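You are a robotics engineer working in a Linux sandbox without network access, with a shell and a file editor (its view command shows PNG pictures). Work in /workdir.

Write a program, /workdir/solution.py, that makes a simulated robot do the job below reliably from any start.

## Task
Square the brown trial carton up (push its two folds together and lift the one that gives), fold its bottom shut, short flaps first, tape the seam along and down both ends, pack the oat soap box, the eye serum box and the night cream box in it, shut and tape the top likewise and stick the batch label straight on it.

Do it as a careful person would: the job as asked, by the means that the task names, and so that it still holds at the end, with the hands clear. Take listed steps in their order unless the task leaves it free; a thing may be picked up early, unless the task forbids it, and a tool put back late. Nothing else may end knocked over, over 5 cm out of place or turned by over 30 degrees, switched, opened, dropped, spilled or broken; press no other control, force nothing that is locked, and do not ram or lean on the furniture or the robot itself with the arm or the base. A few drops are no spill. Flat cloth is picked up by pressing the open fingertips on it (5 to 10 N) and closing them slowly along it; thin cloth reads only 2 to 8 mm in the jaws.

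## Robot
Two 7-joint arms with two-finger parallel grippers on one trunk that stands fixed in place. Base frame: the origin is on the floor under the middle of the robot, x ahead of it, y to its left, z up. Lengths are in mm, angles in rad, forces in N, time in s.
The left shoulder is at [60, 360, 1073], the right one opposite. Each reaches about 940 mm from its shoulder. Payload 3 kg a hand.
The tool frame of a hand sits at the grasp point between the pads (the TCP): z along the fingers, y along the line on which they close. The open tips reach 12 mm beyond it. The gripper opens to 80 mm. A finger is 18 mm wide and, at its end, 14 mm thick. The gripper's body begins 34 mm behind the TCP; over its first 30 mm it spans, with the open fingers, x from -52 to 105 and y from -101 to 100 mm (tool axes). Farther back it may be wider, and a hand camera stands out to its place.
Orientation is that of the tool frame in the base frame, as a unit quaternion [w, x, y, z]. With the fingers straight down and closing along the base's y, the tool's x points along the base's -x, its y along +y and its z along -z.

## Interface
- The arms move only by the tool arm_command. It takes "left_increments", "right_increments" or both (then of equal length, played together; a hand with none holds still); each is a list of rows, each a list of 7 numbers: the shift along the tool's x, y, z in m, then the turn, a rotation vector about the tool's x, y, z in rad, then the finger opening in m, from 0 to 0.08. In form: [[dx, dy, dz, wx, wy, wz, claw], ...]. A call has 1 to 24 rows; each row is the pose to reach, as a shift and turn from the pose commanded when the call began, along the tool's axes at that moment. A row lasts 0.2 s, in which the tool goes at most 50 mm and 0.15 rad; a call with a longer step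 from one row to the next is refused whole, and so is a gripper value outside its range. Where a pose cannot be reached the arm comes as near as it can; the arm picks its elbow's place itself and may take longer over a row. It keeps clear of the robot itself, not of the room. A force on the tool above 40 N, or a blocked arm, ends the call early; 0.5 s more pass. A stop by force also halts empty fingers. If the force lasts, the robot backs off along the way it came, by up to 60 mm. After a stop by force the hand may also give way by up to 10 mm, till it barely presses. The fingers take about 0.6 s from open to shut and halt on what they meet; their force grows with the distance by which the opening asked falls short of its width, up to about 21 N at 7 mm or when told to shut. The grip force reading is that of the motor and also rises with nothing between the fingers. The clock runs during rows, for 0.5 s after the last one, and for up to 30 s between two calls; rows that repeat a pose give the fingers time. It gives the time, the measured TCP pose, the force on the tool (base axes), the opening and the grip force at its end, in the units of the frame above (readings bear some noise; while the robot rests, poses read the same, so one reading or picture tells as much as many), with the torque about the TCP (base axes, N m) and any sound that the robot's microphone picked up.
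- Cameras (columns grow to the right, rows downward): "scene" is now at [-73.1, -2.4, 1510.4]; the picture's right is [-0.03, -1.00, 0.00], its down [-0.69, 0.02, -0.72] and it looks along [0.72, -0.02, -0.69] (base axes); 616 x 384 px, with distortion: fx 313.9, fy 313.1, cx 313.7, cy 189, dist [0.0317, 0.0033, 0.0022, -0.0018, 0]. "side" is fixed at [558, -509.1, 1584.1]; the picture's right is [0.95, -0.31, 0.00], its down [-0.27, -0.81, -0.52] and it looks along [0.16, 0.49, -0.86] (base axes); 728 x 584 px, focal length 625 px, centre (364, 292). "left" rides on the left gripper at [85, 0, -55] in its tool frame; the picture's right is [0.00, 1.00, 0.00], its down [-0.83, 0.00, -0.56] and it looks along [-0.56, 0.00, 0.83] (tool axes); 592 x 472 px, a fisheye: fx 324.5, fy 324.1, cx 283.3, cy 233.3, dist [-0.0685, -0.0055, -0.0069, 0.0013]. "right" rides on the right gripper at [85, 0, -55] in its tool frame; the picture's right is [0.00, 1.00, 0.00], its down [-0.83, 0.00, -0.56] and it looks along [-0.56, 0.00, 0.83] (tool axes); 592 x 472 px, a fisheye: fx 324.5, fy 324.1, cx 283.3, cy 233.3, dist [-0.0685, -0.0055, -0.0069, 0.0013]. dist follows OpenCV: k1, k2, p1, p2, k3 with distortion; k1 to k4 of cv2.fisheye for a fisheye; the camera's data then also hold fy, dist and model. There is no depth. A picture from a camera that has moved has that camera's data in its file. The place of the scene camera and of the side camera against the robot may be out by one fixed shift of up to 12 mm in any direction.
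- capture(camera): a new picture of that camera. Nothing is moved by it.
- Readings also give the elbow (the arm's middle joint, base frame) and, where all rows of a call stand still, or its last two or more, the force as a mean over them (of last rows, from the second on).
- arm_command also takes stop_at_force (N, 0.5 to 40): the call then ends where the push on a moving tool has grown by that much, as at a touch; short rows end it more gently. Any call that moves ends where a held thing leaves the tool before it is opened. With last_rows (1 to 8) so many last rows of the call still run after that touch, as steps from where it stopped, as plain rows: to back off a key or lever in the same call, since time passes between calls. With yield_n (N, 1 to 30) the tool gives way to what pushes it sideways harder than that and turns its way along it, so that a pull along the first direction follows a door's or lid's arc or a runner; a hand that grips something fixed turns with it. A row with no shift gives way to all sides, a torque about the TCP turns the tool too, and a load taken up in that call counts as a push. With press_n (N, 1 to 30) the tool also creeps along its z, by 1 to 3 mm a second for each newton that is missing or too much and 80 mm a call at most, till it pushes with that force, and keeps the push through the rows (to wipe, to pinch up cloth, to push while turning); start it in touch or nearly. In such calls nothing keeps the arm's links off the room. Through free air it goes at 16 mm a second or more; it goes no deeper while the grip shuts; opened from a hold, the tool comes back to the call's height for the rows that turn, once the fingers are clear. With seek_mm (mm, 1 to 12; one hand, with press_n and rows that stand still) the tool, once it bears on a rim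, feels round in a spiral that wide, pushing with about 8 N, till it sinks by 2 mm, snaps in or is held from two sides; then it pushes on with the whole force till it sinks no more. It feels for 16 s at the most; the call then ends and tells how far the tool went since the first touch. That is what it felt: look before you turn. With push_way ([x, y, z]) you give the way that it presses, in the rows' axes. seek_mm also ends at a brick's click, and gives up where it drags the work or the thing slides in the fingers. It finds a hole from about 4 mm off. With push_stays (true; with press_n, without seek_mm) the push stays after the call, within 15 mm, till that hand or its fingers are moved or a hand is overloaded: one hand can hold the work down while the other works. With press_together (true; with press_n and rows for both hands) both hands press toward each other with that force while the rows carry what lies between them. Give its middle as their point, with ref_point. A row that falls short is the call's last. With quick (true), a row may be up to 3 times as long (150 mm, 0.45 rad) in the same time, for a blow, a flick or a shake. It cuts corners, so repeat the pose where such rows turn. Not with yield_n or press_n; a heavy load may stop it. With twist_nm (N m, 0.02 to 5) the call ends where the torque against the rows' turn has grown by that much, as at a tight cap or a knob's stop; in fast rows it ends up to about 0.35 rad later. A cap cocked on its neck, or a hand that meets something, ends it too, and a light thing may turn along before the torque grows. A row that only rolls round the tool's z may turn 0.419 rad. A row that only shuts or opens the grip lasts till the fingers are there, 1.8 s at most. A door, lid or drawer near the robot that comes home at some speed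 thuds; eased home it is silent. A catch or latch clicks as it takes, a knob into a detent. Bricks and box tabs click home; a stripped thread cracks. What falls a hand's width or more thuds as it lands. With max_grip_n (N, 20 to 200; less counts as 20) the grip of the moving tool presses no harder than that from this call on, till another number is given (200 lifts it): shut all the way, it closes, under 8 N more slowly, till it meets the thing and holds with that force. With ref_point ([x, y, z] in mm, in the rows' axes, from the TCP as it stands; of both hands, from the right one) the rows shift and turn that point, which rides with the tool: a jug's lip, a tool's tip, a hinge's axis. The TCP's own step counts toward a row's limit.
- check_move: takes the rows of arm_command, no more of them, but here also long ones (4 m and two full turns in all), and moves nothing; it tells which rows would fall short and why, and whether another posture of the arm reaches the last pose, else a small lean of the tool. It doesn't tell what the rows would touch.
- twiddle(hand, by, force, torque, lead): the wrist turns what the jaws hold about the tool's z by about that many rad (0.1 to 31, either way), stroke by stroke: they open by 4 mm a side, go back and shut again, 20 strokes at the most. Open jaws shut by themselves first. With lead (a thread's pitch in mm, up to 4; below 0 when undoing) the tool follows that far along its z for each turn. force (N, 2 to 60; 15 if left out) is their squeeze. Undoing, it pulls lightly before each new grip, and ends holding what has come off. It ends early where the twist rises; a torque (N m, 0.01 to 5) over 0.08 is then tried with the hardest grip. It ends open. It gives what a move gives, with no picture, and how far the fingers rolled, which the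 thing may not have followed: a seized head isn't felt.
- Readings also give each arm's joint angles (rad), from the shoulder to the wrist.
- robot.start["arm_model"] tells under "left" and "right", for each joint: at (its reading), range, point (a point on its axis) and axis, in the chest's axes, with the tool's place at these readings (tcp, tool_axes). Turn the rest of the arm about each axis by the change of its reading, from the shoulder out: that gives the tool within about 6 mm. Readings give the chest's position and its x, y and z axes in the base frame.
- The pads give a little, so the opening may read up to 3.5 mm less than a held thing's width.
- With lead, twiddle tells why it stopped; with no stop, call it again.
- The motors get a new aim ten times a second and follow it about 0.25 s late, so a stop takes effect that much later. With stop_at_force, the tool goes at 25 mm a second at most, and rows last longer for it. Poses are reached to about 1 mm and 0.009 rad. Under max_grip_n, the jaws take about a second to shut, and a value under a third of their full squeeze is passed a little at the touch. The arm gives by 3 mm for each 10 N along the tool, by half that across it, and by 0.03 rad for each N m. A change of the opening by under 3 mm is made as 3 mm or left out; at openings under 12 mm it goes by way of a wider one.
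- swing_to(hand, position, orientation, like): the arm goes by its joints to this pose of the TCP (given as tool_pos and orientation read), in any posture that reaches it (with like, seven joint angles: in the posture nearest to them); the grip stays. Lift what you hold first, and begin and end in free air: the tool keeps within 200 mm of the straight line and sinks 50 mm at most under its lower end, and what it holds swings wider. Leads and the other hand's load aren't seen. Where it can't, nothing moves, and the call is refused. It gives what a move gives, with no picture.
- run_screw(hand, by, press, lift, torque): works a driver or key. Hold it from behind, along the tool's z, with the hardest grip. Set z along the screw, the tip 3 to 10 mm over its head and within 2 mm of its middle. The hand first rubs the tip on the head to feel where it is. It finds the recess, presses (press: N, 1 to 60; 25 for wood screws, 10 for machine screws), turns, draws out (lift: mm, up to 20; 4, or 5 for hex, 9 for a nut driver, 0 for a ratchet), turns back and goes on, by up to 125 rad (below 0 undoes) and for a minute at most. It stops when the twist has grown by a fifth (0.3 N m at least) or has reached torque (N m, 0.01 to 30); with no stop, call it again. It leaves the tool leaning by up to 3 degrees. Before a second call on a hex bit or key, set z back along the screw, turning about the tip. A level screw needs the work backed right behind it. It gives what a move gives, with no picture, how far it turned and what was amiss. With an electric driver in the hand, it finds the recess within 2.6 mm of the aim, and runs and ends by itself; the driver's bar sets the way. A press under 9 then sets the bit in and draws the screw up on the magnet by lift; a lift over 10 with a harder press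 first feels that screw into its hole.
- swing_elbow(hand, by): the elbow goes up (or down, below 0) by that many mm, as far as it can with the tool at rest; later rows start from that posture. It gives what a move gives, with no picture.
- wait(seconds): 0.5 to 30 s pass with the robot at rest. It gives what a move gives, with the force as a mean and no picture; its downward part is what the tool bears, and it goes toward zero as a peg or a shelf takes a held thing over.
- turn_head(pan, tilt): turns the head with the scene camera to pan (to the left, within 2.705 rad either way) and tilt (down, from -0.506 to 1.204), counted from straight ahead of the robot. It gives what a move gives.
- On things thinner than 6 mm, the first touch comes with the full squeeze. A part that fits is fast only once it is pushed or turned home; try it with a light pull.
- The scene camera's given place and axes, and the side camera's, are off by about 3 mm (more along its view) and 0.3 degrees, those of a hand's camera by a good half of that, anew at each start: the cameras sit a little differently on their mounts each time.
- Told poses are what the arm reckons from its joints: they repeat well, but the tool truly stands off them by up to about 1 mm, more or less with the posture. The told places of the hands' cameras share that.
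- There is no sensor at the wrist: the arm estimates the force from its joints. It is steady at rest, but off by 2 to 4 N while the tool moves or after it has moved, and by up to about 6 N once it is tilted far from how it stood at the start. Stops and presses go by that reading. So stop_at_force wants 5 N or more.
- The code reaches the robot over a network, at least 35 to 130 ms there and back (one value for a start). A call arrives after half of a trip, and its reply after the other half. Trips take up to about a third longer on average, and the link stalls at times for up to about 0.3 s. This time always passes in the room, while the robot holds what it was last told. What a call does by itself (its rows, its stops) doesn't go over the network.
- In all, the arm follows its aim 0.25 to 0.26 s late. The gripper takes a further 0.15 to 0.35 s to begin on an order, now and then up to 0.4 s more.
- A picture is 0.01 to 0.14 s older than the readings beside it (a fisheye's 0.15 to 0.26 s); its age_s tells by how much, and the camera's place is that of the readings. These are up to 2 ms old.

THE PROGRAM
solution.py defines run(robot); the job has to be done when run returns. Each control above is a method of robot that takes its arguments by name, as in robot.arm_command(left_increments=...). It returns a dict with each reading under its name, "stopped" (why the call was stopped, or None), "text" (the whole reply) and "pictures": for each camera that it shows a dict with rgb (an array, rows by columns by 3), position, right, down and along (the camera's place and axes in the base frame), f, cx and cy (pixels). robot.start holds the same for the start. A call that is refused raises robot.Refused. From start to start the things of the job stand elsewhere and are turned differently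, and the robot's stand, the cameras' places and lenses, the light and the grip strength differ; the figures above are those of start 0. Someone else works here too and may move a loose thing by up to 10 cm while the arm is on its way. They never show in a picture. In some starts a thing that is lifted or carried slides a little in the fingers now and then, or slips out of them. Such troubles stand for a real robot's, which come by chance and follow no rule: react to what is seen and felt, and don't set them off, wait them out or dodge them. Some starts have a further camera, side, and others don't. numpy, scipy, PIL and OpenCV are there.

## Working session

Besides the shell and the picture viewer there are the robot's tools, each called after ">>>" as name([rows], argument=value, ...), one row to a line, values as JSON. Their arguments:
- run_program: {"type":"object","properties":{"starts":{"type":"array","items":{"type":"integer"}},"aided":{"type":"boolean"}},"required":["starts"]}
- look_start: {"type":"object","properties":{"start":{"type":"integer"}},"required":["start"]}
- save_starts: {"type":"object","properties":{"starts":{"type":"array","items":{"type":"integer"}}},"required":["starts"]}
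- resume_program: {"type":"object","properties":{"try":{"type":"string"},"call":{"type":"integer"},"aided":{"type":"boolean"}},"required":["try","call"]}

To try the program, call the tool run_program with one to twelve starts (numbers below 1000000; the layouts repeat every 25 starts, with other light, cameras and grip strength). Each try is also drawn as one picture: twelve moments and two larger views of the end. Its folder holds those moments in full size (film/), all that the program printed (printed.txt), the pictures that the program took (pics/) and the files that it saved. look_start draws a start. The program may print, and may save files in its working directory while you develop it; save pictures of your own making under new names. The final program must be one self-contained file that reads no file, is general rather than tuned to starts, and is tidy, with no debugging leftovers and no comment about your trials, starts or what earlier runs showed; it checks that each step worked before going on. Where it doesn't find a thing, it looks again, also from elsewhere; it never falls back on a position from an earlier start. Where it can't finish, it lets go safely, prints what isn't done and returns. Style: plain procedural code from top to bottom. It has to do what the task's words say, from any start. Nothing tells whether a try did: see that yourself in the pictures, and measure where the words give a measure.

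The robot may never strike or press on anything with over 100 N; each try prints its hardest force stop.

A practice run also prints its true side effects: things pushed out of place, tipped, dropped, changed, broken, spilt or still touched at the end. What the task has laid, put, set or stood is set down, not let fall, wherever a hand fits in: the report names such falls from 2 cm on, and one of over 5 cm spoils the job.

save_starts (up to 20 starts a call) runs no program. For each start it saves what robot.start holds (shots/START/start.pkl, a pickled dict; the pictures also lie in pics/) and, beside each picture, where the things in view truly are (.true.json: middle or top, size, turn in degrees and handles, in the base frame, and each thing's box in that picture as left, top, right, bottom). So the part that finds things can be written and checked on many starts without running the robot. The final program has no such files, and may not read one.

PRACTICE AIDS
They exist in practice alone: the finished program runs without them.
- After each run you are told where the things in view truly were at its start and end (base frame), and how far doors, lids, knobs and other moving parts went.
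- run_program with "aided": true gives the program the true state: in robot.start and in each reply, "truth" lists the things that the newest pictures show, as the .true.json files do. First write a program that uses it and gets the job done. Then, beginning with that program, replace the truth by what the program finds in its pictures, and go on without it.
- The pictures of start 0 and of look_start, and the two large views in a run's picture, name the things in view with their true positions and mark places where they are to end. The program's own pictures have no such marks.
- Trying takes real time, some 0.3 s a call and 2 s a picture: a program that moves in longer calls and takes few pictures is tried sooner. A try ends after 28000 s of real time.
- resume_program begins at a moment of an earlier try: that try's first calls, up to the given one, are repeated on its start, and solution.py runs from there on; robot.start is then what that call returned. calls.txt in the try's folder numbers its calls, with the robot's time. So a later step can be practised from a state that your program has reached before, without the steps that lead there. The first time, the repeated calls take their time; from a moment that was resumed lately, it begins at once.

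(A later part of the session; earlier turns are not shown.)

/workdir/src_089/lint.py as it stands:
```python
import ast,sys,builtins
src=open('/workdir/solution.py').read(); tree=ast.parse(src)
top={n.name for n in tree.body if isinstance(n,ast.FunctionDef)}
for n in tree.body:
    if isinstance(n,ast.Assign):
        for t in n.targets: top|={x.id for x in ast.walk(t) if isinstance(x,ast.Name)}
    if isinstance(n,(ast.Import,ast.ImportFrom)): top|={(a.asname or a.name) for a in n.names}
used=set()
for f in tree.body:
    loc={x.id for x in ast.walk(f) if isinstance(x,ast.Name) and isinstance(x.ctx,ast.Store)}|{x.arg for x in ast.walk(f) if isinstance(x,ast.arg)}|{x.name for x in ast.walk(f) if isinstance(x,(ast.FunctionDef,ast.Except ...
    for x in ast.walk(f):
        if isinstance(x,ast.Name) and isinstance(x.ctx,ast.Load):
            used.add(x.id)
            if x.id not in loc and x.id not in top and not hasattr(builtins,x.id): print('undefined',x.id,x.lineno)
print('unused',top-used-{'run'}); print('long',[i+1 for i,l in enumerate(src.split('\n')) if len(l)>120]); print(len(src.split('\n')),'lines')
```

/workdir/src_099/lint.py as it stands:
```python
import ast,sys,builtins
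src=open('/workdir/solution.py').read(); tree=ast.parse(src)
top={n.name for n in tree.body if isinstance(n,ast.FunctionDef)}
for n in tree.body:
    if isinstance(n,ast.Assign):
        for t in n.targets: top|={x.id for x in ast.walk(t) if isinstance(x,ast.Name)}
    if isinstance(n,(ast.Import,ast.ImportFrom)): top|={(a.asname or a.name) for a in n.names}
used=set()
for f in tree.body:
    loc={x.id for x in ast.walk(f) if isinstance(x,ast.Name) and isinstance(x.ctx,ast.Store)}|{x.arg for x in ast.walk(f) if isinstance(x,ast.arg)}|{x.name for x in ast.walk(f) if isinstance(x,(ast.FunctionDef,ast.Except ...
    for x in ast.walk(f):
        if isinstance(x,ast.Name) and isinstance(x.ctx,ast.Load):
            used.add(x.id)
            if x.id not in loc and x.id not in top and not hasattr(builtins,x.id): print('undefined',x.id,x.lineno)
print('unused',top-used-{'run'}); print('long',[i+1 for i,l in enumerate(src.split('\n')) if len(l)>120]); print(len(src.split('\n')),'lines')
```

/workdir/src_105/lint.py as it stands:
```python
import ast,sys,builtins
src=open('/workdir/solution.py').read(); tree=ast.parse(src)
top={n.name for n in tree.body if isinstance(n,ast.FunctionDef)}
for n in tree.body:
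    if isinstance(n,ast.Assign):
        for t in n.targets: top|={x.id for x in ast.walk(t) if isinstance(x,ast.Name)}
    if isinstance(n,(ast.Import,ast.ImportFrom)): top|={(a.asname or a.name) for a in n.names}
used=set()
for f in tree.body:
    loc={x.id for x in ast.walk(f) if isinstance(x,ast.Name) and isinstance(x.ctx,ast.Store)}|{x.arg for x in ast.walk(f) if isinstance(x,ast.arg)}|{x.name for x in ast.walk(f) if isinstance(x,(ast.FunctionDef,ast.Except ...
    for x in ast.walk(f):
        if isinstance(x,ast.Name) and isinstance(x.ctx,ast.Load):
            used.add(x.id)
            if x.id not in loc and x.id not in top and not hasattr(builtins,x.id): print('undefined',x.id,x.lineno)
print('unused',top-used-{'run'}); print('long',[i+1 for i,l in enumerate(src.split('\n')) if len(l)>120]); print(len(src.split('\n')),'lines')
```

>>> run_program(starts=[401,408,403,422], aided=true)

```text
start 401: the program ran to its end; ended at 480 s after 228 calls; force stops 0; side effects: none; picture: runs/107_start401/film.png
truly, at the start (base frame, mm): brown trial carton middle [677.0, 213.0, 732.0], turned -71.0 degrees; oat soap box middle [753.0, -102.0, 745.0], turned 145.0 degrees; brown trial carton inside top [635.0, 199.0, 808.0], turned -71.0 degrees; eye serum box middle [587.0, -90.0, 747.0], turned -91.0 degrees; night cream box middle [623.0, -197.0, 750.0], turned 135.0 degrees; batch label middle [651.0, 448.0, 805.0], turned -82.0 degrees; brown trial carton left bottom flap middle [585.0, 220.0, 738.0], turned to 0.0 degrees (shut 90.0, open 0.0); brown trial carton right bottom flap middle [656.0, 11.0, 734.0], turned to -0.0 degrees (shut 90.0, open 0.0); brown trial carton front bottom flap middle [593.0, 185.0, 732.0], turned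 to 0.0 degrees (shut 90.0, open 0.0); brown trial carton back bottom flap middle [641.0, 43.0, 741.0], turned to 0.0 degrees (shut 90.0, open 0.0); brown trial carton left wall middle [666.0, 247.0, 738.0], turned to 2.0 degrees (shut 90.0, open 0.0); label feeder middle [677.0, 452.0, 767.0], turned -82.0 degrees; brown trial carton back wall middle [725.0, 71.0, 741.0], turned to 178.0 degrees (shut 90.0, open 0.0); brown trial carton left top flap middle [746.0, 274.0, 738.0], turned to 0.0 degrees (shut 90.0, open 0.0)
truly, at the end (base frame, mm): brown trial carton middle [605.0, 114.0, 856.0], turned -141.0 degrees; oat soap box middle [612.0, -348.0, 745.0], turned 1.0 degrees; brown trial carton inside top [653.0, 54.0, 901.0], turned -141.0 degrees; eye serum box middle [811.0, -348.0, 747.0], turned -179.0 degrees; night cream box middle [704.0, -349.0, 750.0], turned 1.0 degrees; batch label middle [651.0, 448.0, 805.0], turned -82.0 degrees; brown trial carton right bottom flap middle [565.0, -17.0, 941.0], turned to 0.0 degrees (shut 90.0, open 0.0); brown trial carton front bottom flap middle [589.0, 133.0, 936.0], turned to -40.9 degrees (shut 90.0, open 0.0); brown trial carton back bottom flap middle [715.0, -26.0, 936.0], turned to -40.0 degrees (shut 90.0, open 0.0); brown trial carton left bottom flap middle [739.0, 124.0, 941.0], turned to 0.0 degrees (shut 90.0, open 0.0); label feeder middle [677.0, 452.0, 767.0], turned -82.0 degrees; brown trial carton right wall middle [565.0, -17.0, 856.0], turned to 88.8 degrees (shut 90.0, open 0.0); brown trial carton back wall middle [699.0, -7.0, 856.0], turned to 91.2 degrees (shut 90.0, open 0.0); brown trial carton left wall middle [739.0, 124.0, 856.0], turned to 88.8 degrees (shut 90.0, open 0.0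)
truly, parts that move: brown trial carton left bottom flap turns from 90 (shut) to 0 (open) degrees: 0 at the start, 0 to 0 on the way, 0 at the end; brown trial carton right bottom flap turns from 90 (shut) to 0 (open) degrees: -0 at the start, -0 to -0 on the way, 0 at the end; brown trial carton front bottom flap turns from 90 (shut) to 0 (open) degrees: 0 at the start, -76.3 to 0.2 on the way, -40.9 at the end; brown trial carton back bottom flap turns from 90 (shut) to 0 (open) degrees: 0 at the start, -74.7 to 0 on the way, -40 at the end; brown trial carton left wall turns from 90 (shut) to 0 (open) degrees: 2 at the start, 2 to 135 on the way, 88.8 at the end; brown trial carton back wall turns from 90 (shut) to 0 (open) degrees: 178 at the start, 45 to 178 on the way, 91.2 at the end; brown trial carton left top flap turns from 90 (shut) to 0 (open) degrees: 0 at the start, 0 to 0 on the way, 0 at the end; brown trial carton back top flap turns from 90 (shut) to 0 (open) degrees: 0 at the start, 0 to 0.9 on the way, 0.7 at the end
The carton is packed, taped and labelled.
END @228 t=480.2 real=490

start 408: the program ran to its end; ended at 375 s after 169 calls; force stops 0; side effects: none; picture: runs/107_start408/film.png
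truly, at the start (base frame, mm): oat soap box middle [692.0, -361.0, 745.0], turned 23.0 degrees; brown trial carton inside top [690.0, 155.0, 808.0], turned -90.0 degrees; eye serum box middle [720.0, -165.0, 747.0], turned 89.0 degrees; night cream box middle [816.0, -144.0, 750.0], turned 92.0 degrees; batch label middle [675.0, 365.0, 805.0], turned -90.0 degrees; brown trial carton left bottom flap middle [650.0, 190.0, 738.0], turned to 0.0 degrees (shut 90.0, open 0.0); brown trial carton front bottom flap middle [646.0, 155.0, 732.0], turned to 0.0 degrees (shut 90.0, open 0.0); label feeder middle [701.0, 365.0, 767.0], turned -90.0 degrees; brown trial carton right bottom flap middle [650.0, -30.0, 734.0], turned to -0.0 degrees (shut 90.0, open 0.0); brown trial carton left wall middle [735.0, 190.0, 738.0], turned to 2.0 degrees (shut 90.0, open 0.0); brown trial carton back bottom flap middle [646.0, 5.0, 741.0], turned to 0.0 degrees (shut 90.0, open 0.0); brown trial carton right wall middle [735.0, -30.0, 734.0], turned to 2.0 degrees (shut 90.0, open 0.0); brown trial carton left top flap middle [820.0, 190.0, 738.0], turned to 0.0 degrees (shut 90.0, open 0.0); brown trial carton back wall middle [735.0, 5.0, 741.0], turned to 178.0 degrees (shut 90.0, open 0.0); brown trial carton front top flap middle [824.0, 155.0, 732.0], turned to 0.0 degrees (shut 90.0, open 0.0); brown trial carton right top flap middle [820.0, -30.0, 734.0], turned to -0.0 degrees (shut 90.0, open 0.0)
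truly, at the end (base frame, mm): brown trial carton middle [614.0, 114.0, 856.0], turned -142.0 degrees; oat soap box middle [628.0, -466.0, 745.0], turned -11.0 degrees; brown trial carton inside top [661.0, 54.0, 901.0], turned -142.0 degrees; eye serum box middle [829.0, -465.0, 747.0], turned -8.0 degrees; night cream box middle [706.0, -402.0, 750.0], turned -4.0 degrees; batch label middle [675.0, 365.0, 805.0], turned -90.0 degrees; brown trial carton right bottom flap middle [570.0, -18.0, 941.0], turned to 0.0 degrees (shut 90.0, open 0.0); brown trial carton front bottom flap middle [598.0, 134.0, 936.0], turned to -40.7 degrees (shut 90.0, open 0.0); brown trial carton back bottom flap middle [717.0, -31.0, 936.0], turned to -39.9 degrees (shut 90.0, open 0.0); brown trial carton left bottom flap middle [745.0, 120.0, 941.0], turned to 0.0 degrees (shut 90.0, open 0.0); label feeder middle [701.0, 365.0, 767.0], turned -90.0 degrees; brown trial carton right wall middle [570.0, -18.0, 856.0], turned to 86.3 degrees (shut 90.0, open 0.0); brown trial carton back wall middle [702.0, -12.0, 856.0], turned to 93.7 degrees (shut 90.0, open 0.0); brown trial carton left wall middle [745.0, 120.0, 856.0], turned to 86.3 degrees (shut 90.0, open 0.0); blue tape gun middle [764.0, 519.0, 759.0], turned 10.0 degrees
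truly, parts that move: brown trial carton left bottom flap turns from 90 (shut) to 0 (open) degrees: 0 at the start, 0 to 0 on the way, 0 at the end; brown trial carton front bottom flap turns from 90 (shut) to 0 (open) degrees: 0 at the start, -76 to 0.4 on the way, -40.7 at the end; brown trial carton right bottom flap turns from 90 (shut) to 0 (open) degrees: -0 at the start, -0 to -0 on the way, 0 at the end; brown trial carton left wall turns from 90 (shut) to 0 (open) degrees: 2 at the start, 2 to 135 on the way, 86.3 at the end; brown trial carton back bottom flap turns from 90 (shut) to 0 (open) degrees: 0 at the start, -74.7 to 0 on the way, -39.9 at the end; brown trial carton right wall turns from 90 (shut) to 0 (open) degrees: 2 at the start, 2 to 135 on the way, 86.3 at the end; brown trial carton left top flap turns from 90 (shut) to 0 (open) degrees: 0 at the start, 0 to 0 on the way, 0 at the end; brown trial carton back wall turns from 90 (shut) to 0 (open) degrees: 178 at the start, 45 to 178 on the way, 93.7 at the end
The carton is packed, taped and labelled.
END @169 t=375.0 real=389

start 403: the program ran to its end; ended at 373 s after 170 calls; force stops 0; side effects: none; picture: runs/107_start403/film.png
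truly, at the start (base frame, mm): brown trial carton middle [722.0, 140.0, 732.0], turned -88.0 degrees; oat soap box middle [664.0, -316.0, 745.0], turned 43.0 degrees; brown trial carton inside top [677.0, 139.0, 808.0], turned -88.0 degrees; eye serum box middle [795.0, -206.0, 747.0], turned 50.0 degrees; night cream box middle [770.0, -316.0, 750.0], turned -54.0 degrees; batch label middle [725.0, 349.0, 805.0], turned -87.0 degrees; brown trial carton right bottom flap middle [642.0, -47.0, 734.0], turned to -0.0 degrees (shut 90.0, open 0.0); brown trial carton back bottom flap middle [637.0, -12.0, 741.0], turned to 0.0 degrees (shut 90.0, open 0.0); label feeder middle [751.0, 350.0, 767.0], turned -87.0 degrees; brown trial carton left bottom flap middle [636.0, 173.0, 738.0], turned to 0.0 degrees (shut 90.0, open 0.0); brown trial carton right wall middle [727.0, -45.0, 734.0], turned to 2.0 degrees (shut 90.0, open 0.0); brown trial carton front bottom flap middle [633.0, 138.0, 732.0], turned to 0.0 degrees (shut 90.0, open 0.0); brown trial carton back wall middle [726.0, -10.0, 741.0], turned to 178.0 degrees (shut 90.0, open 0.0); brown trial carton left wall middle [721.0, 175.0, 738.0], turned to 2.0 degrees (shut 90.0, open 0.0); brown trial carton right top flap middle [812.0, -42.0, 734.0], turned to -0.0 degrees (shut 90.0, open 0.0); brown trial carton back top flap middle [815.0, -7.0, 741.0], turned to 0.0 degrees (shut 90.0, open 0.0)
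truly, at the end (base frame, mm): brown trial carton middle [643.0, 115.0, 856.0], turned -141.0 degrees; oat soap box middle [661.0, -469.0, 745.0], turned -10.0 degrees; brown trial carton inside top [692.0, 56.0, 901.0], turned -141.0 degrees; eye serum box middle [860.0, -468.0, 747.0], turned -8.0 degrees; night cream box middle [747.0, -370.0, 750.0], turned -91.0 degrees; batch label middle [725.0, 349.0, 805.0], turned -87.0 degrees; brown trial carton right bottom flap middle [601.0, -19.0, 941.0], turned to 0.0 degrees (shut 90.0, open 0.0); brown trial carton front bottom flap middle [627.0, 134.0, 936.0], turned to -41.2 degrees (shut 90.0, open 0.0); brown trial carton back bottom flap middle [748.0, -29.0, 936.0], turned to -39.9 degrees (shut 90.0, open 0.0); brown trial carton left bottom flap middle [774.0, 123.0, 941.0], turned to 0.0 degrees (shut 90.0, open 0.0); brown trial carton right wall middle [601.0, -19.0, 856.0], turned to 85.9 degrees (shut 90.0, open 0.0); brown trial carton back wall middle [732.0, -10.0, 856.0], turned to 94.1 degrees (shut 90.0, open 0.0); brown trial carton left wall middle [774.0, 123.0, 856.0], turned to 85.9 degrees (shut 90.0, open 0.0); label feeder middle [751.0, 350.0, 767.0], turned -87.0 degrees
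truly, parts that move: brown trial carton right bottom flap turns from 90 (shut) to 0 (open) degrees: -0 at the start, -0 to -0 on the way, 0 at the end; brown trial carton back bottom flap turns from 90 (shut) to 0 (open) degrees: 0 at the start, -74.6 to 0 on the way, -39.9 at the end; brown trial carton left bottom flap turns from 90 (shut) to 0 (open) degrees: 0 at the start, 0 to 0 on the way, 0 at the end; brown trial carton right wall turns from 90 (shut) to 0 (open) degrees: 2 at the start, 2 to 135 on the way, 85.9 at the end; brown trial carton front bottom flap turns from 90 (shut) to 0 (open) degrees: 0 at the start, -76.9 to 0.1 on the way, -41.2 at the end; brown trial carton back wall turns from 90 (shut) to 0 (open) degrees: 178 at the start, 45 to 178 on the way, 94.1 at the end; brown trial carton left wall turns from 90 (shut) to 0 (open) degrees: 2 at the start, 2 to 135 on the way, 85.9 at the end; brown trial carton right top flap turns from 90 (shut) to 0 (open) degrees: -0 at the start, -0 to -0 on the way, -0 at the end
The carton is packed, taped and labelled.
END @170 t=372.9 real=388

start 422: the program ran to its end; ended at 402 s after 184 calls; force stops 0; side effects: none; picture: runs/107_start422/film.png
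truly, at the start (base frame, mm): brown trial carton middle [715.0, 129.0, 732.0], turned -94.0 degrees; oat soap box middle [689.0, -330.0, 745.0], turned -150.0 degrees; brown trial carton inside top [671.0, 132.0, 808.0], turned -94.0 degrees; eye serum box middle [912.0, -115.0, 747.0], turned -17.0 degrees; night cream box middle [750.0, -194.0, 750.0], turned -76.0 degrees; batch label middle [759.0, 347.0, 805.0], turned -81.0 degrees; brown trial carton right bottom flap middle [618.0, -50.0, 734.0], turned to -0.0 degrees (shut 90.0, open 0.0); brown trial carton left bottom flap middle [633.0, 170.0, 738.0], turned to 0.0 degrees (shut 90.0, open 0.0); brown trial carton back bottom flap middle [616.0, -14.0, 741.0], turned to 0.0 degrees (shut 90.0, open 0.0); label feeder middle [785.0, 351.0, 767.0], turned -81.0 degrees; brown trial carton front bottom flap middle [627.0, 135.0, 732.0], turned to 0.0 degrees (shut 90.0, open 0.0); brown trial carton right wall middle [702.0, -56.0, 734.0], turned to 2.0 degrees (shut 90.0, open 0.0); brown trial carton left wall middle [718.0, 164.0, 738.0], turned to 2.0 degrees (shut 90.0, open 0.0); brown trial carton back wall middle [705.0, -21.0, 741.0], turned to 178.0 degrees (shut 90.0, open 0.0); brown trial carton left top flap middle [803.0, 158.0, 738.0], turned to 0.0 degrees (shut 90.0, open 0.0); brown trial carton right top flap middle [787.0, -62.0, 734.0], turned to -0.0 degrees (shut 90.0, open 0.0)
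truly, at the end (base frame, mm): brown trial carton middle [646.0, 115.0, 856.0], turned -142.0 degrees; oat soap box middle [676.0, -462.0, 745.0], turned 171.0 degrees; brown trial carton inside top [693.0, 54.0, 901.0], turned -142.0 degrees; eye serum box middle [876.0, -462.0, 747.0], turned -7.0 degrees; night cream box middle [758.0, -363.0, 750.0], turned -90.0 degrees; batch label middle [759.0, 347.0, 805.0], turned -81.0 degrees; brown trial carton right bottom flap middle [600.0, -18.0, 941.0], turned to 0.7 degrees (shut 90.0, open 0.0); brown trial carton front bottom flap middle [631.0, 135.0, 936.0], turned to -41.1 degrees (shut 90.0, open 0.0); brown trial carton back bottom flap middle [746.0, -33.0, 936.0], turned to -39.8 degrees (shut 90.0, open 0.0); brown trial carton left bottom flap middle [776.0, 119.0, 941.0], turned to 1.1 degrees (shut 90.0, open 0.0); brown trial carton right wall middle [600.0, -18.0, 856.0], turned to 85.3 degrees (shut 90.0, open 0.0); brown trial carton back wall middle [731.0, -13.0, 856.0], turned to 94.7 degrees (shut 90.0, open 0.0); brown trial carton left wall middle [777.0, 119.0, 856.0], turned to 85.3 degrees (shut 90.0, open 0.0); label feeder middle [785.0, 351.0, 767.0], turned -81.0 degrees
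truly, parts that move: brown trial carton right bottom flap turns from 90 (shut) to 0 (open) degrees: -0 at the start, -0 to 0.7 on the way, 0.7 at the end; brown trial carton left bottom flap turns from 90 (shut) to 0 (open) degrees: 0 at the start, 0 to 1.1 on the way, 1.1 at the end; brown trial carton back bottom flap turns from 90 (shut) to 0 (open) degrees: 0 at the start, -74.4 to 0 on the way, -39.8 at the end; brown trial carton front bottom flap turns from 90 (shut) to 0 (open) degrees: 0 at the start, -76.6 to 0.4 on the way, -41.1 at the end; brown trial carton right wall turns from 90 (shut) to 0 (open) degrees: 2 at the start, 2 to 135 on the way, 85.3 at the end; brown trial carton left wall turns from 90 (shut) to 0 (open) degrees: 2 at the start, 2 to 135 on the way, 85.3 at the end; brown trial carton back wall turns from 90 (shut) to 0 (open) degrees: 178 at the start, 45 to 178 on the way, 94.7 at the end; brown trial carton left top flap turns from 90 (shut) to 0 (open) degrees: 0 at the start, 0 to 0 on the way, 0 at the end
The carton is packed, taped and labelled.
END @184 t=402.0 real=415
```

```bash
cd /workdir; for s in 401 408 403 422; do echo == $s; grep -E "STRAYED|TROUBLE|!!|\[table\]|    park|^STEP|\[pressed\].* r " runs/107_start$s/log.txt | cut -c1-150 | tail -n +6; done
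```

```text
== 401
    park night cream box [ 704.9 -348.3  761. ] lean [  0.   0. -57.] -> [ 705. -285.  730.]
STRAYED (array([ 705.5, -285.7,  730. ]), np.float64(96.38750969233892), (52.0, 52.0, 40.0))
STEP 2 square the carton @79 t=132
    TROUBLE square_carton no room beside the carton 109
    park night cream box [ 708.  -284.1  761. ] lean [  0.   0. -57.] -> [ 705. -348.  730.]
    [table] @152 l [700.3 139.7 742.8] e[0. 0. 0.] F[ 1.  -0.5  0.7] g44.0
    [table] @152 r [ 701.8 -280.6  741.9] e[ 0.3 -0.3  0. ] F[-0.5  0.5  1.3] g43.7
    [pressed] @155 r [ 702.1 -254.6  744.7] e[0. 0. 0.] F[  0.3 -26.8   2. ] g43.7
STEP 3 turn it bottom up @184 t=362
STEP 4 open out its bottom @199 t=403
== 408
    park night cream box [ 721.4 -466.   761. ] lean [  0.   0. -57.] -> [ 705. -402.  730.]
STRAYED (array([ 704.7, -403.3,  730. ]), np.float64(85.86574440989688), (52.0, 52.0, 40.0))
STEP 2 square the carton @70 t=115
    [table] @93 l [703.9  90.5 742.3] e[0. 0. 0.] F[-1.9  2.2  2. ] g44.1
    [table] @93 r [ 700.  -329.4  741.4] e[ 0.3 -0.1  0.4] F[-0.6 -1.9 -0.1] g43.5
    [pressed] @96 r [ 700.2 -304.9  743.5] e[0. 0. 0.] F[  0.2 -27.1   2.7] g43.5
STEP 3 turn it bottom up @125 t=255
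STEP 4 open out its bottom @140 t=297
== 403
STEP 2 square the carton @55 t=87
    [table] @78 l [730.6  91.2 742.9] e[0. 0. 0.] F[0.3 1.7 1.9] g44.2
    [table] @78 r [ 729.8 -328.5  742.2] e[-0.1  0.1  0. ] F[-1.5  1.4  0.5] g44.2
    [pressed] @81 r [ 730.7 -301.6  745.1] e[0. 0. 0.] F[ -0.3 -26.9   2.3] g44.2
    park night cream box [ 751.9 -467.6  761. ] lean [  0.   0. -57.] -> [ 745. -370.  730.]
STRAYED (array([ 745.3, -370.5,  730. ]), np.float64(87.71560943830174), (52.0, 52.0, 40.0))
STEP 3 turn it bottom up @127 t=258
STEP 4 open out its bottom @141 t=294
== 422
    park eye serum box [ 831.4 -281.4  757. ] lean [ 19.4   2.  -53.6] -> [ 875. -462.  730.]
STEP 2 square the carton @70 t=118
    [table] @93 l [746.   91.4 742.8] e[0. 0. 0.] F[ 0.3 -1.8  0.1] g44.1
    [table] @93 r [ 742.7 -328.6  741.5] e[-0.5  0.2  0.5] F[-2.  -1.2  0.8] g44.4
    [pressed] @96 r [ 744.  -304.4  744.3] e[0. 0. 0.] F[ -0.6 -26.2   0.6] g44.4
    park night cream box [ 767.8 -463.6  761. ] lean [  0.   0. -57.] -> [ 760. -364.  730.]
STRAYED (array([ 758.1, -365.9,  730. ]), np.float64(178.09016810118047), (52.0, 52.0, 40.0))
STEP 3 turn it bottom up @141 t=287
STEP 4 open out its bottom @155 t=324
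```

```bash
cd /workdir && cp -r src src_107 && cd src && ./mk.py final && python3 lint.py && grep -n "DEV\|truth\|peek\|open(" ../solution.py | head; md5sum ../solution.py
```

```text
unused set()
long []
1825 lines
917:def pop_open():
993:        pop_open()
1168:def place_in_the_open(hinge):
1727:    place_in_the_open(top - 1.5)
3079fbcf2402740026dc3749005ea478  ../solution.py
```

>>> run_program(starts=[513,515,516,517,518,519,524,525,526,527,528,529])

```text
start 513: the program ran to its end; ended at 1507 s after 681 calls; force stops 0; side effects: none; picture: runs/108_start513/film.png
truly, at the start (base frame, mm): brown trial carton middle [765.0, 289.0, 732.0], turned -98.0 degrees; oat soap box middle [745.0, -103.0, 745.0], turned 95.0 degrees; brown trial carton inside top [721.0, 295.0, 808.0], turned -98.0 degrees; eye serum box middle [662.0, -113.0, 747.0], turned -67.0 degrees; night cream box middle [671.0, -236.0, 750.0], turned 131.0 degrees; batch label middle [747.0, 501.0, 805.0], turned -80.0 degrees; brown trial carton left bottom flap middle [686.0, 335.0, 738.0], turned to 0.0 degrees (shut 90.0, open 0.0); brown trial carton front bottom flap middle [677.0, 301.0, 732.0], turned to 0.0 degrees (shut 90.0, open 0.0); label feeder middle [772.0, 505.0, 767.0], turned -80.0 degrees; brown trial carton right bottom flap middle [655.0, 117.0, 734.0], turned to -0.0 degrees (shut 90.0, open 0.0); brown trial carton left wall middle [770.0, 323.0, 738.0], turned to 2.0 degrees (shut 90.0, open 0.0); brown trial carton back bottom flap middle [656.0, 153.0, 741.0], turned to 0.0 degrees (shut 90.0, open 0.0); brown trial carton back wall middle [744.0, 140.0, 741.0], turned to 178.0 degrees (shut 90.0, open 0.0); brown trial carton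 left top flap middle [854.0, 312.0, 738.0], turned to 0.0 degrees (shut 90.0, open 0.0); brown trial carton front top flap middle [853.0, 276.0, 732.0], turned to 0.0 degrees (shut 90.0, open 0.0)
truly, at the end (base frame, mm): brown trial carton middle [784.0, 30.0, 782.0], turned -92.0 degrees; oat soap box middle [674.0, 30.0, 748.0], turned -180.0 degrees; brown trial carton inside top [707.0, 32.0, 738.0], turned -92.0 degrees; eye serum box middle [689.0, 30.0, 786.0], turned 0.0 degrees; night cream box middle [752.0, 30.0, 753.0], turned 90.0 degrees; batch label middle [677.0, 32.0, 835.0], turned 179.0 degrees; label feeder middle [772.0, 505.0, 767.0], turned -80.0 degrees
truly, parts that move: brown trial carton left bottom flap turns from 90 (shut) to 0 (open) degrees: 0 at the start, 0 to 150.4 on the way, 89.7 at the end; brown trial carton front bottom flap turns from 90 (shut) to 0 (open) degrees: 0 at the start, -75.9 to 90.3 on the way, 90 at the end; brown trial carton right bottom flap turns from 90 (shut) to 0 (open) degrees: -0 at the start, -0 to 153.9 on the way, 89.7 at the end; brown trial carton left wall turns from 90 (shut) to 0 (open) degrees: 2 at the start, 2 to 135 on the way, 88.5 at the end; brown trial carton back bottom flap turns from 90 (shut) to 0 (open) degrees: 0 at the start, -75.2 to 90.3 on the way, 90 at the end; brown trial carton back wall turns from 90 (shut) to 0 (open) degrees: 178 at the start, 45 to 178 on the way, 91.5 at the end; brown trial carton left top flap turns from 90 (shut) to 0 (open) degrees: 0 at the start, 0 to 151.8 on the way, 89.9 at the end; brown trial carton front top flap turns from 90 (shut) to 0 (open) degrees: 0 at the start, -75 to 90.3 on the way, 90.2 at the end
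The carton is packed, taped and labelled.

start 515: the program ran to its end; ended at 1509 s after 669 calls; force stops 0; side effects: none; picture: runs/108_start515/film.png
truly, at the start (base frame, mm): brown trial carton middle [735.0, 105.0, 732.0], turned -90.0 degrees; oat soap box middle [674.0, -360.0, 745.0], turned 79.0 degrees; brown trial carton inside top [690.0, 105.0, 808.0], turned -90.0 degrees; eye serum box middle [793.0, -276.0, 747.0], turned 153.0 degrees; night cream box middle [590.0, -219.0, 750.0], turned -57.0 degrees; batch label middle [675.0, 315.0, 805.0], turned -90.0 degrees; label feeder middle [701.0, 315.0, 767.0], turned -90.0 degrees; brown trial carton left bottom flap middle [650.0, 140.0, 738.0], turned to 0.0 degrees (shut 90.0, open 0.0); brown trial carton left wall middle [735.0, 140.0, 738.0], turned to 2.0 degrees (shut 90.0, open 0.0); blue tape gun middle [764.0, 469.0, 759.0], turned 10.0 degrees; brown trial carton front bottom flap middle [646.0, 105.0, 732.0], turned to 0.0 degrees (shut 90.0, open 0.0); brown trial carton left top flap middle [820.0, 140.0, 738.0], turned to 0.0 degrees (shut 90.0, open 0.0); brown trial carton right bottom flap middle [650.0, -80.0, 734.0], turned to -0.0 degrees (shut 90.0, open 0.0); brown trial carton back bottom flap middle [646.0, -45.0, 741.0], turned to 0.0 degrees (shut 90.0, open 0.0); brown trial carton front top flap middle [824.0, 105.0, 732.0], turned to 0.0 degrees (shut 90.0, open 0.0); brown trial carton right wall middle [735.0, -80.0, 734.0], turned to 2.0 degrees (shut 90.0, open 0.0)
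truly, at the end (base frame, mm): brown trial carton middle [783.0, -34.0, 782.0], turned -91.0 degrees; oat soap box middle [676.0, -34.0, 748.0], turned 180.0 degrees; brown trial carton inside top [706.0, -33.0, 738.0], turned -91.0 degrees; eye serum box middle [686.0, -34.0, 786.0], turned 0.0 degrees; night cream box middle [751.0, -33.0, 754.0], turned -90.0 degrees; batch label middle [672.0, -28.0, 835.0], turned 180.0 degrees; label feeder middle [701.0, 315.0, 767.0], turned -90.0 degrees; blue tape gun middle [762.0, 476.0, 759.0], turned 10.0 degrees; brown trial carton right top flap middle [704.0, -108.0, 829.0], turned to 89.9 degrees (shut 90.0, open 0.0)
truly, parts that move: brown trial carton left bottom flap turns from 90 (shut) to 0 (open) degrees: 0 at the start, 0 to 150.6 on the way, 89.7 at the end; brown trial carton left wall turns from 90 (shut) to 0 (open) degrees: 2 at the start, 2 to 135 on the way, 89 at the end; brown trial carton front bottom flap turns from 90 (shut) to 0 (open) degrees: 0 at the start, -76.5 to 90.3 on the way, 90 at the end; brown trial carton left top flap turns from 90 (shut) to 0 (open) degrees: 0 at the start, 0 to 151.7 on the way, 89.9 at the end; brown trial carton right bottom flap turns from 90 (shut) to 0 (open) degrees: -0 at the start, -0 to 153.3 on the way, 89.7 at the end; brown trial carton back bottom flap turns from 90 (shut) to 0 (open) degrees: 0 at the start, -74.3 to 90.3 on the way, 90 at the end; brown trial carton front top flap turns from 90 (shut) to 0 (open) degrees: 0 at the start, -74.8 to 90.3 on the way, 90.2 at the end; brown trial carton right wall turns from 90 (shut) to 0 (open) degrees: 2 at the start, 2 to 135 on the way, 89 at the end
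The carton is packed, taped and labelled.

start 516: the program ran to its end; ended at 1684 s after 773 calls; force stops 0; side effects: none; picture: runs/108_start516/film.png
truly, at the start (base frame, mm): brown trial carton middle [735.0, 155.0, 732.0], turned -90.0 degrees; oat soap box middle [608.0, -355.0, 745.0], turned 178.0 degrees; brown trial carton inside top [690.0, 155.0, 808.0], turned -90.0 degrees; eye serum box middle [777.0, -164.0, 747.0], turned -48.0 degrees; night cream box middle [655.0, -265.0, 750.0], turned -57.0 degrees; batch label middle [675.0, 365.0, 805.0], turned -90.0 degrees; label feeder middle [701.0, 365.0, 767.0], turned -90.0 degrees; brown trial carton left bottom flap middle [650.0, 190.0, 738.0], turned to 0.0 degrees (shut 90.0, open 0.0); brown trial carton front bottom flap middle [646.0, 155.0, 732.0], turned to 0.0 degrees (shut 90.0, open 0.0); brown trial carton left wall middle [735.0, 190.0, 738.0], turned to 2.0 degrees (shut 90.0, open 0.0); brown trial carton left top flap middle [820.0, 190.0, 738.0], turned to 0.0 degrees (shut 90.0, open 0.0); brown trial carton front top flap middle [824.0, 155.0, 732.0], turned to 0.0 degrees (shut 90.0, open 0.0); blue tape gun middle [764.0, 519.0, 759.0], turned 10.0 degrees; brown trial carton right bottom flap middle [650.0, -30.0, 734.0], turned to -0.0 degrees (shut 90.0, open 0.0); brown trial carton back bottom flap middle [646.0, 5.0, 741.0], turned to 0.0 degrees (shut 90.0, open 0.0); brown trial carton back wall middle [735.0, 5.0, 741.0], turned to 178.0 degrees (shut 90.0, open 0.0)
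truly, at the end (base frame, mm): brown trial carton middle [783.0, 0.0, 782.0], turned -91.0 degrees; oat soap box middle [674.0, 1.0, 748.0], turned 0.0 degrees; brown trial carton inside top [706.0, 1.0, 738.0], turned -91.0 degrees; eye serum box middle [688.0, 1.0, 786.0], turned 0.0 degrees; night cream box middle [753.0, -1.0, 754.0], turned -90.0 degrees; batch label middle [673.0, 3.0, 835.0], turned 179.0 degrees; label feeder middle [700.0, 365.0, 767.0], turned -90.0 degrees; blue tape gun middle [762.0, 525.0, 759.0], turned 11.0 degrees
truly, parts that move: brown trial carton left bottom flap turns from 90 (shut) to 0 (open) degrees: 0 at the start, 0 to 152 on the way, 89.7 at the end; brown trial carton front bottom flap turns from 90 (shut) to 0 (open) degrees: 0 at the start, -76.4 to 90.3 on the way, 90 at the end; brown trial carton left wall turns from 90 (shut) to 0 (open) degrees: 2 at the start, 2 to 135 on the way, 89.1 at the end; brown trial carton left top flap turns from 90 (shut) to 0 (open) degrees: 0 at the start, 0 to 151.3 on the way, 89.9 at the end; brown trial carton front top flap turns from 90 (shut) to 0 (open) degrees: 0 at the start, -75.2 to 90.3 on the way, 90.2 at the end; brown trial carton right bottom flap turns from 90 (shut) to 0 (open) degrees: -0 at the start, -0 to 152.5 on the way, 89.7 at the end; brown trial carton back bottom flap turns from 90 (shut) to 0 (open) degrees: 0 at the start, -75.8 to 90.3 on the way, 90 at the end; brown trial carton back wall turns from 90 (shut) to 0 (open) degrees: 178 at the start, 45 to 178 on the way, 90.9 at the end
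The carton is packed, taped and labelled.

start 517: the program ran to its end; ended at 1589 s after 697 calls; force stops 0; side effects: none; picture: runs/108_start517/film.png
truly, at the start (base frame, mm): oat soap box middle [672.0, -334.0, 745.0], turned -108.0 degrees; brown trial carton inside top [677.0, 201.0, 808.0], turned -95.0 degrees; eye serum box middle [762.0, -128.0, 747.0], turned 15.0 degrees; night cream box middle [761.0, -213.0, 750.0], turned 150.0 degrees; batch label middle [685.0, 405.0, 805.0], turned -96.0 degrees; brown trial carton left bottom flap middle [640.0, 239.0, 738.0], turned to 0.0 degrees (shut 90.0, open 0.0); brown trial carton front bottom flap middle [633.0, 205.0, 732.0], turned to 0.0 degrees (shut 90.0, open 0.0); label feeder middle [711.0, 403.0, 767.0], turned -96.0 degrees; brown trial carton left wall middle [725.0, 231.0, 738.0], turned to 2.0 degrees (shut 90.0, open 0.0); brown trial carton right bottom flap middle [619.0, 20.0, 734.0], turned to -0.0 degrees (shut 90.0, open 0.0); brown trial carton back bottom flap middle [619.0, 56.0, 741.0], turned to 0.0 degrees (shut 90.0, open 0.0); brown trial carton right wall middle [704.0, 12.0, 734.0], turned to 2.0 degrees (shut 90.0, open 0.0); brown trial carton back wall middle [707.0, 47.0, 741.0], turned to 178.0 degrees (shut 90.0, open 0.0); brown trial carton left top flap middle [809.0, 223.0, 738.0], turned to 0.0 degrees (shut 90.0, open 0.0); brown trial carton front top flap middle [810.0, 188.0, 732.0], turned to 0.0 degrees (shut 90.0, open 0.0); brown trial carton right top flap middle [788.0, 4.0, 734.0], turned to -0.0 degrees (shut 90.0, open 0.0)
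truly, at the end (base frame, mm): brown trial carton middle [784.0, 1.0, 782.0], turned -91.0 degrees; oat soap box middle [676.0, -1.0, 748.0], turned 0.0 degrees; brown trial carton inside top [707.0, 2.0, 738.0], turned -91.0 degrees; eye serum box middle [687.0, 0.0, 786.0], turned -180.0 degrees; night cream box middle [750.0, 0.0, 754.0], turned 89.0 degrees; batch label middle [673.0, 3.0, 835.0], turned 180.0 degrees; label feeder middle [711.0, 403.0, 767.0], turned -96.0 degrees; blue tape gun middle [761.0, 577.0, 759.0], turned 11.0 degrees
truly, parts that move: brown trial carton left bottom flap turns from 90 (shut) to 0 (open) degrees: 0 at the start, 0 to 149.1 on the way, 89.7 at the end; brown trial carton front bottom flap turns from 90 (shut) to 0 (open) degrees: 0 at the start, -76.4 to 90.3 on the way, 90 at the end; brown trial carton left wall turns from 90 (shut) to 0 (open) degrees: 2 at the start, 2 to 135 on the way, 89 at the end; brown trial carton right bottom flap turns from 90 (shut) to 0 (open) degrees: -0 at the start, -0 to 153.8 on the way, 89.7 at the end; brown trial carton back bottom flap turns from 90 (shut) to 0 (open) degrees: 0 at the start, -74.8 to 90.3 on the way, 90 at the end; brown trial carton right wall turns from 90 (shut) to 0 (open) degrees: 2 at the start, 2 to 135 on the way, 89 at the end; brown trial carton back wall turns from 90 (shut) to 0 (open) degrees: 178 at the start, 45 to 178 on the way, 91 at the end; brown trial carton left top flap turns from 90 (shut) to 0 (open) degrees: 0 at the start, 0 to 150 on the way, 89.9 at the end
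The carton is packed, taped and labelled.

start 518: the program ran to its end; ended at 1509 s after 670 calls; force stops 0; side effects: none; picture: runs/108_start518/film.png
truly, at the start (base frame, mm): oat soap box middle [668.0, -141.0, 745.0], turned 93.0 degrees; brown trial carton inside top [690.0, 255.0, 808.0], turned -90.0 degrees; eye serum box middle [698.0, -275.0, 747.0], turned -57.0 degrees; night cream box middle [583.0, -252.0, 750.0], turned 109.0 degrees; batch label middle [675.0, 465.0, 805.0], turned -90.0 degrees; brown trial carton left bottom flap middle [650.0, 290.0, 738.0], turned to 0.0 degrees (shut 90.0, open 0.0); label feeder middle [701.0, 465.0, 767.0], turned -90.0 degrees; brown trial carton front bottom flap middle [646.0, 255.0, 732.0], turned to 0.0 degrees (shut 90.0, open 0.0); brown trial carton left wall middle [735.0, 290.0, 738.0], turned to 2.0 degrees (shut 90.0, open 0.0); brown trial carton right bottom flap middle [650.0, 70.0, 734.0], turned to -0.0 degrees (shut 90.0, open 0.0); brown trial carton right wall middle [735.0, 70.0, 734.0], turned to 2.0 degrees (shut 90.0, open 0.0); brown trial carton back bottom flap middle [646.0, 105.0, 741.0], turned to 0.0 degrees (shut 90.0, open 0.0); brown trial carton left top flap middle [820.0, 290.0, 738.0], turned to 0.0 degrees (shut 90.0, open 0.0); brown trial carton back wall middle [735.0, 105.0, 741.0], turned to 178.0 degrees (shut 90.0, open 0.0); brown trial carton right top flap middle [820.0, 70.0, 734.0], turned to -0.0 degrees (shut 90.0, open 0.0); brown trial carton front top flap middle [824.0, 255.0, 732.0], turned to 0.0 degrees (shut 90.0, open 0.0)
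truly, at the end (base frame, mm): brown trial carton middle [783.0, -1.0, 782.0], turned -92.0 degrees; oat soap box middle [673.0, -1.0, 748.0], turned -180.0 degrees; brown trial carton inside top [706.0, 2.0, 738.0], turned -92.0 degrees; eye serum box middle [684.0, -1.0, 786.0], turned 0.0 degrees; night cream box middle [751.0, -1.0, 753.0], turned 90.0 degrees; batch label middle [674.0, 3.0, 835.0], turned 179.0 degrees; label feeder middle [701.0, 465.0, 767.0], turned -90.0 degrees
truly, parts that move: brown trial carton left bottom flap turns from 90 (shut) to 0 (open) degrees: 0 at the start, 0 to 149.4 on the way, 89.7 at the end; brown trial carton front bottom flap turns from 90 (shut) to 0 (open) degrees: 0 at the start, -75.6 to 90.3 on the way, 90 at the end; brown trial carton left wall turns from 90 (shut) to 0 (open) degrees: 2 at the start, 2 to 135 on the way, 88.6 at the end; brown trial carton right bottom flap turns from 90 (shut) to 0 (open) degrees: -0 at the start, -0 to 151.5 on the way, 89.7 at the end; brown trial carton right wall turns from 90 (shut) to 0 (open) degrees: 2 at the start, 2 to 135 on the way, 88.6 at the end; brown trial carton back bottom flap turns from 90 (shut) to 0 (open) degrees: 0 at the start, -74.9 to 90.3 on the way, 90 at the end; brown trial carton left top flap turns from 90 (shut) to 0 (open) degrees: 0 at the start, 0 to 148.3 on the way, 89.9 at the end; brown trial carton back wall turns from 90 (shut) to 0 (open) degrees: 178 at the start, 45 to 178 on the way, 91.4 at the end
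The carton is packed, taped and labelled.

start 519: the program ran to its end; ended at 1562 s after 674 calls; force stops 0; side effects: none; picture: runs/108_start519/film.png
truly, at the start (base frame, mm): oat soap box middle [643.0, -246.0, 745.0], turned -155.0 degrees; brown trial carton inside top [683.0, 293.0, 808.0], turned -80.0 degrees; eye serum box middle [791.0, -21.0, 747.0], turned -38.0 degrees; night cream box middle [616.0, -84.0, 750.0], turned -18.0 degrees; batch label middle [679.0, 500.0, 805.0], turned -89.0 degrees; label feeder middle [705.0, 501.0, 767.0], turned -89.0 degrees; brown trial carton left bottom flap middle [637.0, 320.0, 738.0], turned to 0.0 degrees (shut 90.0, open 0.0); brown trial carton front bottom flap middle [639.0, 285.0, 732.0], turned to 0.0 degrees (shut 90.0, open 0.0); brown trial carton left wall middle [720.0, 335.0, 738.0], turned to 2.0 degrees (shut 90.0, open 0.0); brown trial carton left top flap middle [804.0, 351.0, 738.0], turned to 0.0 degrees (shut 90.0, open 0.0); brown trial carton front top flap middle [814.0, 317.0, 732.0], turned to 0.0 degrees (shut 90.0, open 0.0); blue tape gun middle [764.0, 669.0, 759.0], turned 10.0 degrees; brown trial carton back bottom flap middle [666.0, 137.0, 741.0], turned to 0.0 degrees (shut 90.0, open 0.0)
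truly, at the end (base frame, mm): brown trial carton middle [783.0, 21.0, 782.0], turned -91.0 degrees; oat soap box middle [674.0, 21.0, 748.0], turned 0.0 degrees; brown trial carton inside top [706.0, 23.0, 738.0], turned -91.0 degrees; eye serum box middle [686.0, 21.0, 786.0], turned -180.0 degrees; night cream box middle [750.0, 21.0, 753.0], turned -89.0 degrees; batch label middle [674.0, 19.0, 835.0], turned 179.0 degrees; label feeder middle [705.0, 501.0, 767.0], turned -89.0 degrees
truly, parts that move: brown trial carton left bottom flap turns from 90 (shut) to 0 (open) degrees: 0 at the start, 0 to 151 on the way, 89.7 at the end; brown trial carton front bottom flap turns from 90 (shut) to 0 (open) degrees: 0 at the start, -75.8 to 90.3 on the way, 90 at the end; brown trial carton left wall turns from 90 (shut) to 0 (open) degrees: 2 at the start, 2 to 135 on the way, 88.6 at the end; brown trial carton left top flap turns from 90 (shut) to 0 (open) degrees: 0 at the start, 0 to 150.3 on the way, 89.9 at the end; brown trial carton front top flap turns from 90 (shut) to 0 (open) degrees: 0 at the start, -74.5 to 90.3 on the way, 90.2 at the end; brown trial carton back bottom flap turns from 90 (shut) to 0 (open) degrees: 0 at the start, -75.2 to 90.3 on the way, 90 at the end; brown trial carton right bottom flap turns from 90 (shut) to 0 (open) degrees: -0 at the start, -0 to 152.3 on the way, 89.7 at the end; brown trial carton right wall turns from 90 (shut) to 0 (open) degrees: 2 at the start, 2 to 135 on the way, 88.6 at the end
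The carton is packed, taped and labelled.

start 524: the program ran to its end; ended at 1677 s after 756 calls; force stops 0; side effects: none; picture: runs/108_start524/film.png
truly, at the start (base frame, mm): oat soap box middle [733.0, -326.0, 745.0], turned -107.0 degrees; brown trial carton inside top [669.0, 162.0, 808.0], turned -98.0 degrees; eye serum box middle [913.0, -180.0, 747.0], turned -142.0 degrees; night cream box middle [626.0, -127.0, 750.0], turned -83.0 degrees; batch label middle [665.0, 403.0, 805.0], turned -101.0 degrees; brown trial carton back bottom flap middle [605.0, 20.0, 741.0], turned to 0.0 degrees (shut 90.0, open 0.0); brown trial carton back wall middle [693.0, 8.0, 741.0], turned to 178.0 degrees (shut 90.0, open 0.0); label feeder middle [690.0, 398.0, 767.0], turned -101.0 degrees; brown trial carton right top flap middle [772.0, -38.0, 734.0], turned to -0.0 degrees (shut 90.0, open 0.0); brown trial carton left bottom flap middle [634.0, 203.0, 738.0], turned to 0.0 degrees (shut 90.0, open 0.0); brown trial carton back top flap middle [781.0, -4.0, 741.0], turned to 0.0 degrees (shut 90.0, open 0.0); brown trial carton front bottom flap middle [625.0, 168.0, 732.0], turned to 0.0 degrees (shut 90.0, open 0.0); brown trial carton left wall middle [718.0, 191.0, 738.0], turned to 2.0 degrees (shut 90.0, open 0.0); brown trial carton left top flap middle [802.0, 180.0, 738.0], turned to 0.0 degrees (shut 90.0, open 0.0); brown trial carton front top flap middle [801.0, 144.0, 732.0], turned to 0.0 degrees (shut 90.0, open 0.0)
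truly, at the end (base frame, mm): brown trial carton middle [782.0, 1.0, 782.0], turned -91.0 degrees; oat soap box middle [674.0, 0.0, 748.0], turned 0.0 degrees; brown trial carton inside top [705.0, 2.0, 738.0], turned -91.0 degrees; eye serum box middle [683.0, 0.0, 786.0], turned -180.0 degrees; night cream box middle [749.0, 0.0, 753.0], turned 90.0 degrees; batch label middle [671.0, 4.0, 835.0], turned 179.0 degrees; label feeder middle [690.0, 398.0, 767.0], turned -101.0 degrees; blue tape gun middle [762.0, 574.0, 759.0], turned 10.0 degrees
truly, parts that move: brown trial carton back bottom flap turns from 90 (shut) to 0 (open) degrees: 0 at the start, -74.9 to 90.3 on the way, 90 at the end; brown trial carton back wall turns from 90 (shut) to 0 (open) degrees: 178 at the start, 45 to 178 on the way, 91.1 at the end; brown trial carton right top flap turns from 90 (shut) to 0 (open) degrees: -0 at the start, -0 to 152.8 on the way, 89.9 at the end; brown trial carton left bottom flap turns from 90 (shut) to 0 (open) degrees: 0 at the start, 0 to 150.5 on the way, 89.7 at the end; brown trial carton back top flap turns from 90 (shut) to 0 (open) degrees: 0 at the start, -74.9 to 90.3 on the way, 90.2 at the end; brown trial carton front bottom flap turns from 90 (shut) to 0 (open) degrees: 0 at the start, -76.6 to 90.3 on the way, 90 at the end; brown trial carton left wall turns from 90 (shut) to 0 (open) degrees: 2 at the start, 2 to 135 on the way, 88.9 at the end; brown trial carton left top flap turns from 90 (shut) to 0 (open) degrees: 0 at the start, 0 to 148.5 on the way, 89.9 at the end
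The carton is packed, taped and labelled.

start 525: the program ran to its end; ended at 1510 s after 668 calls; force stops 0; side effects: none; picture: runs/108_start525/film.png
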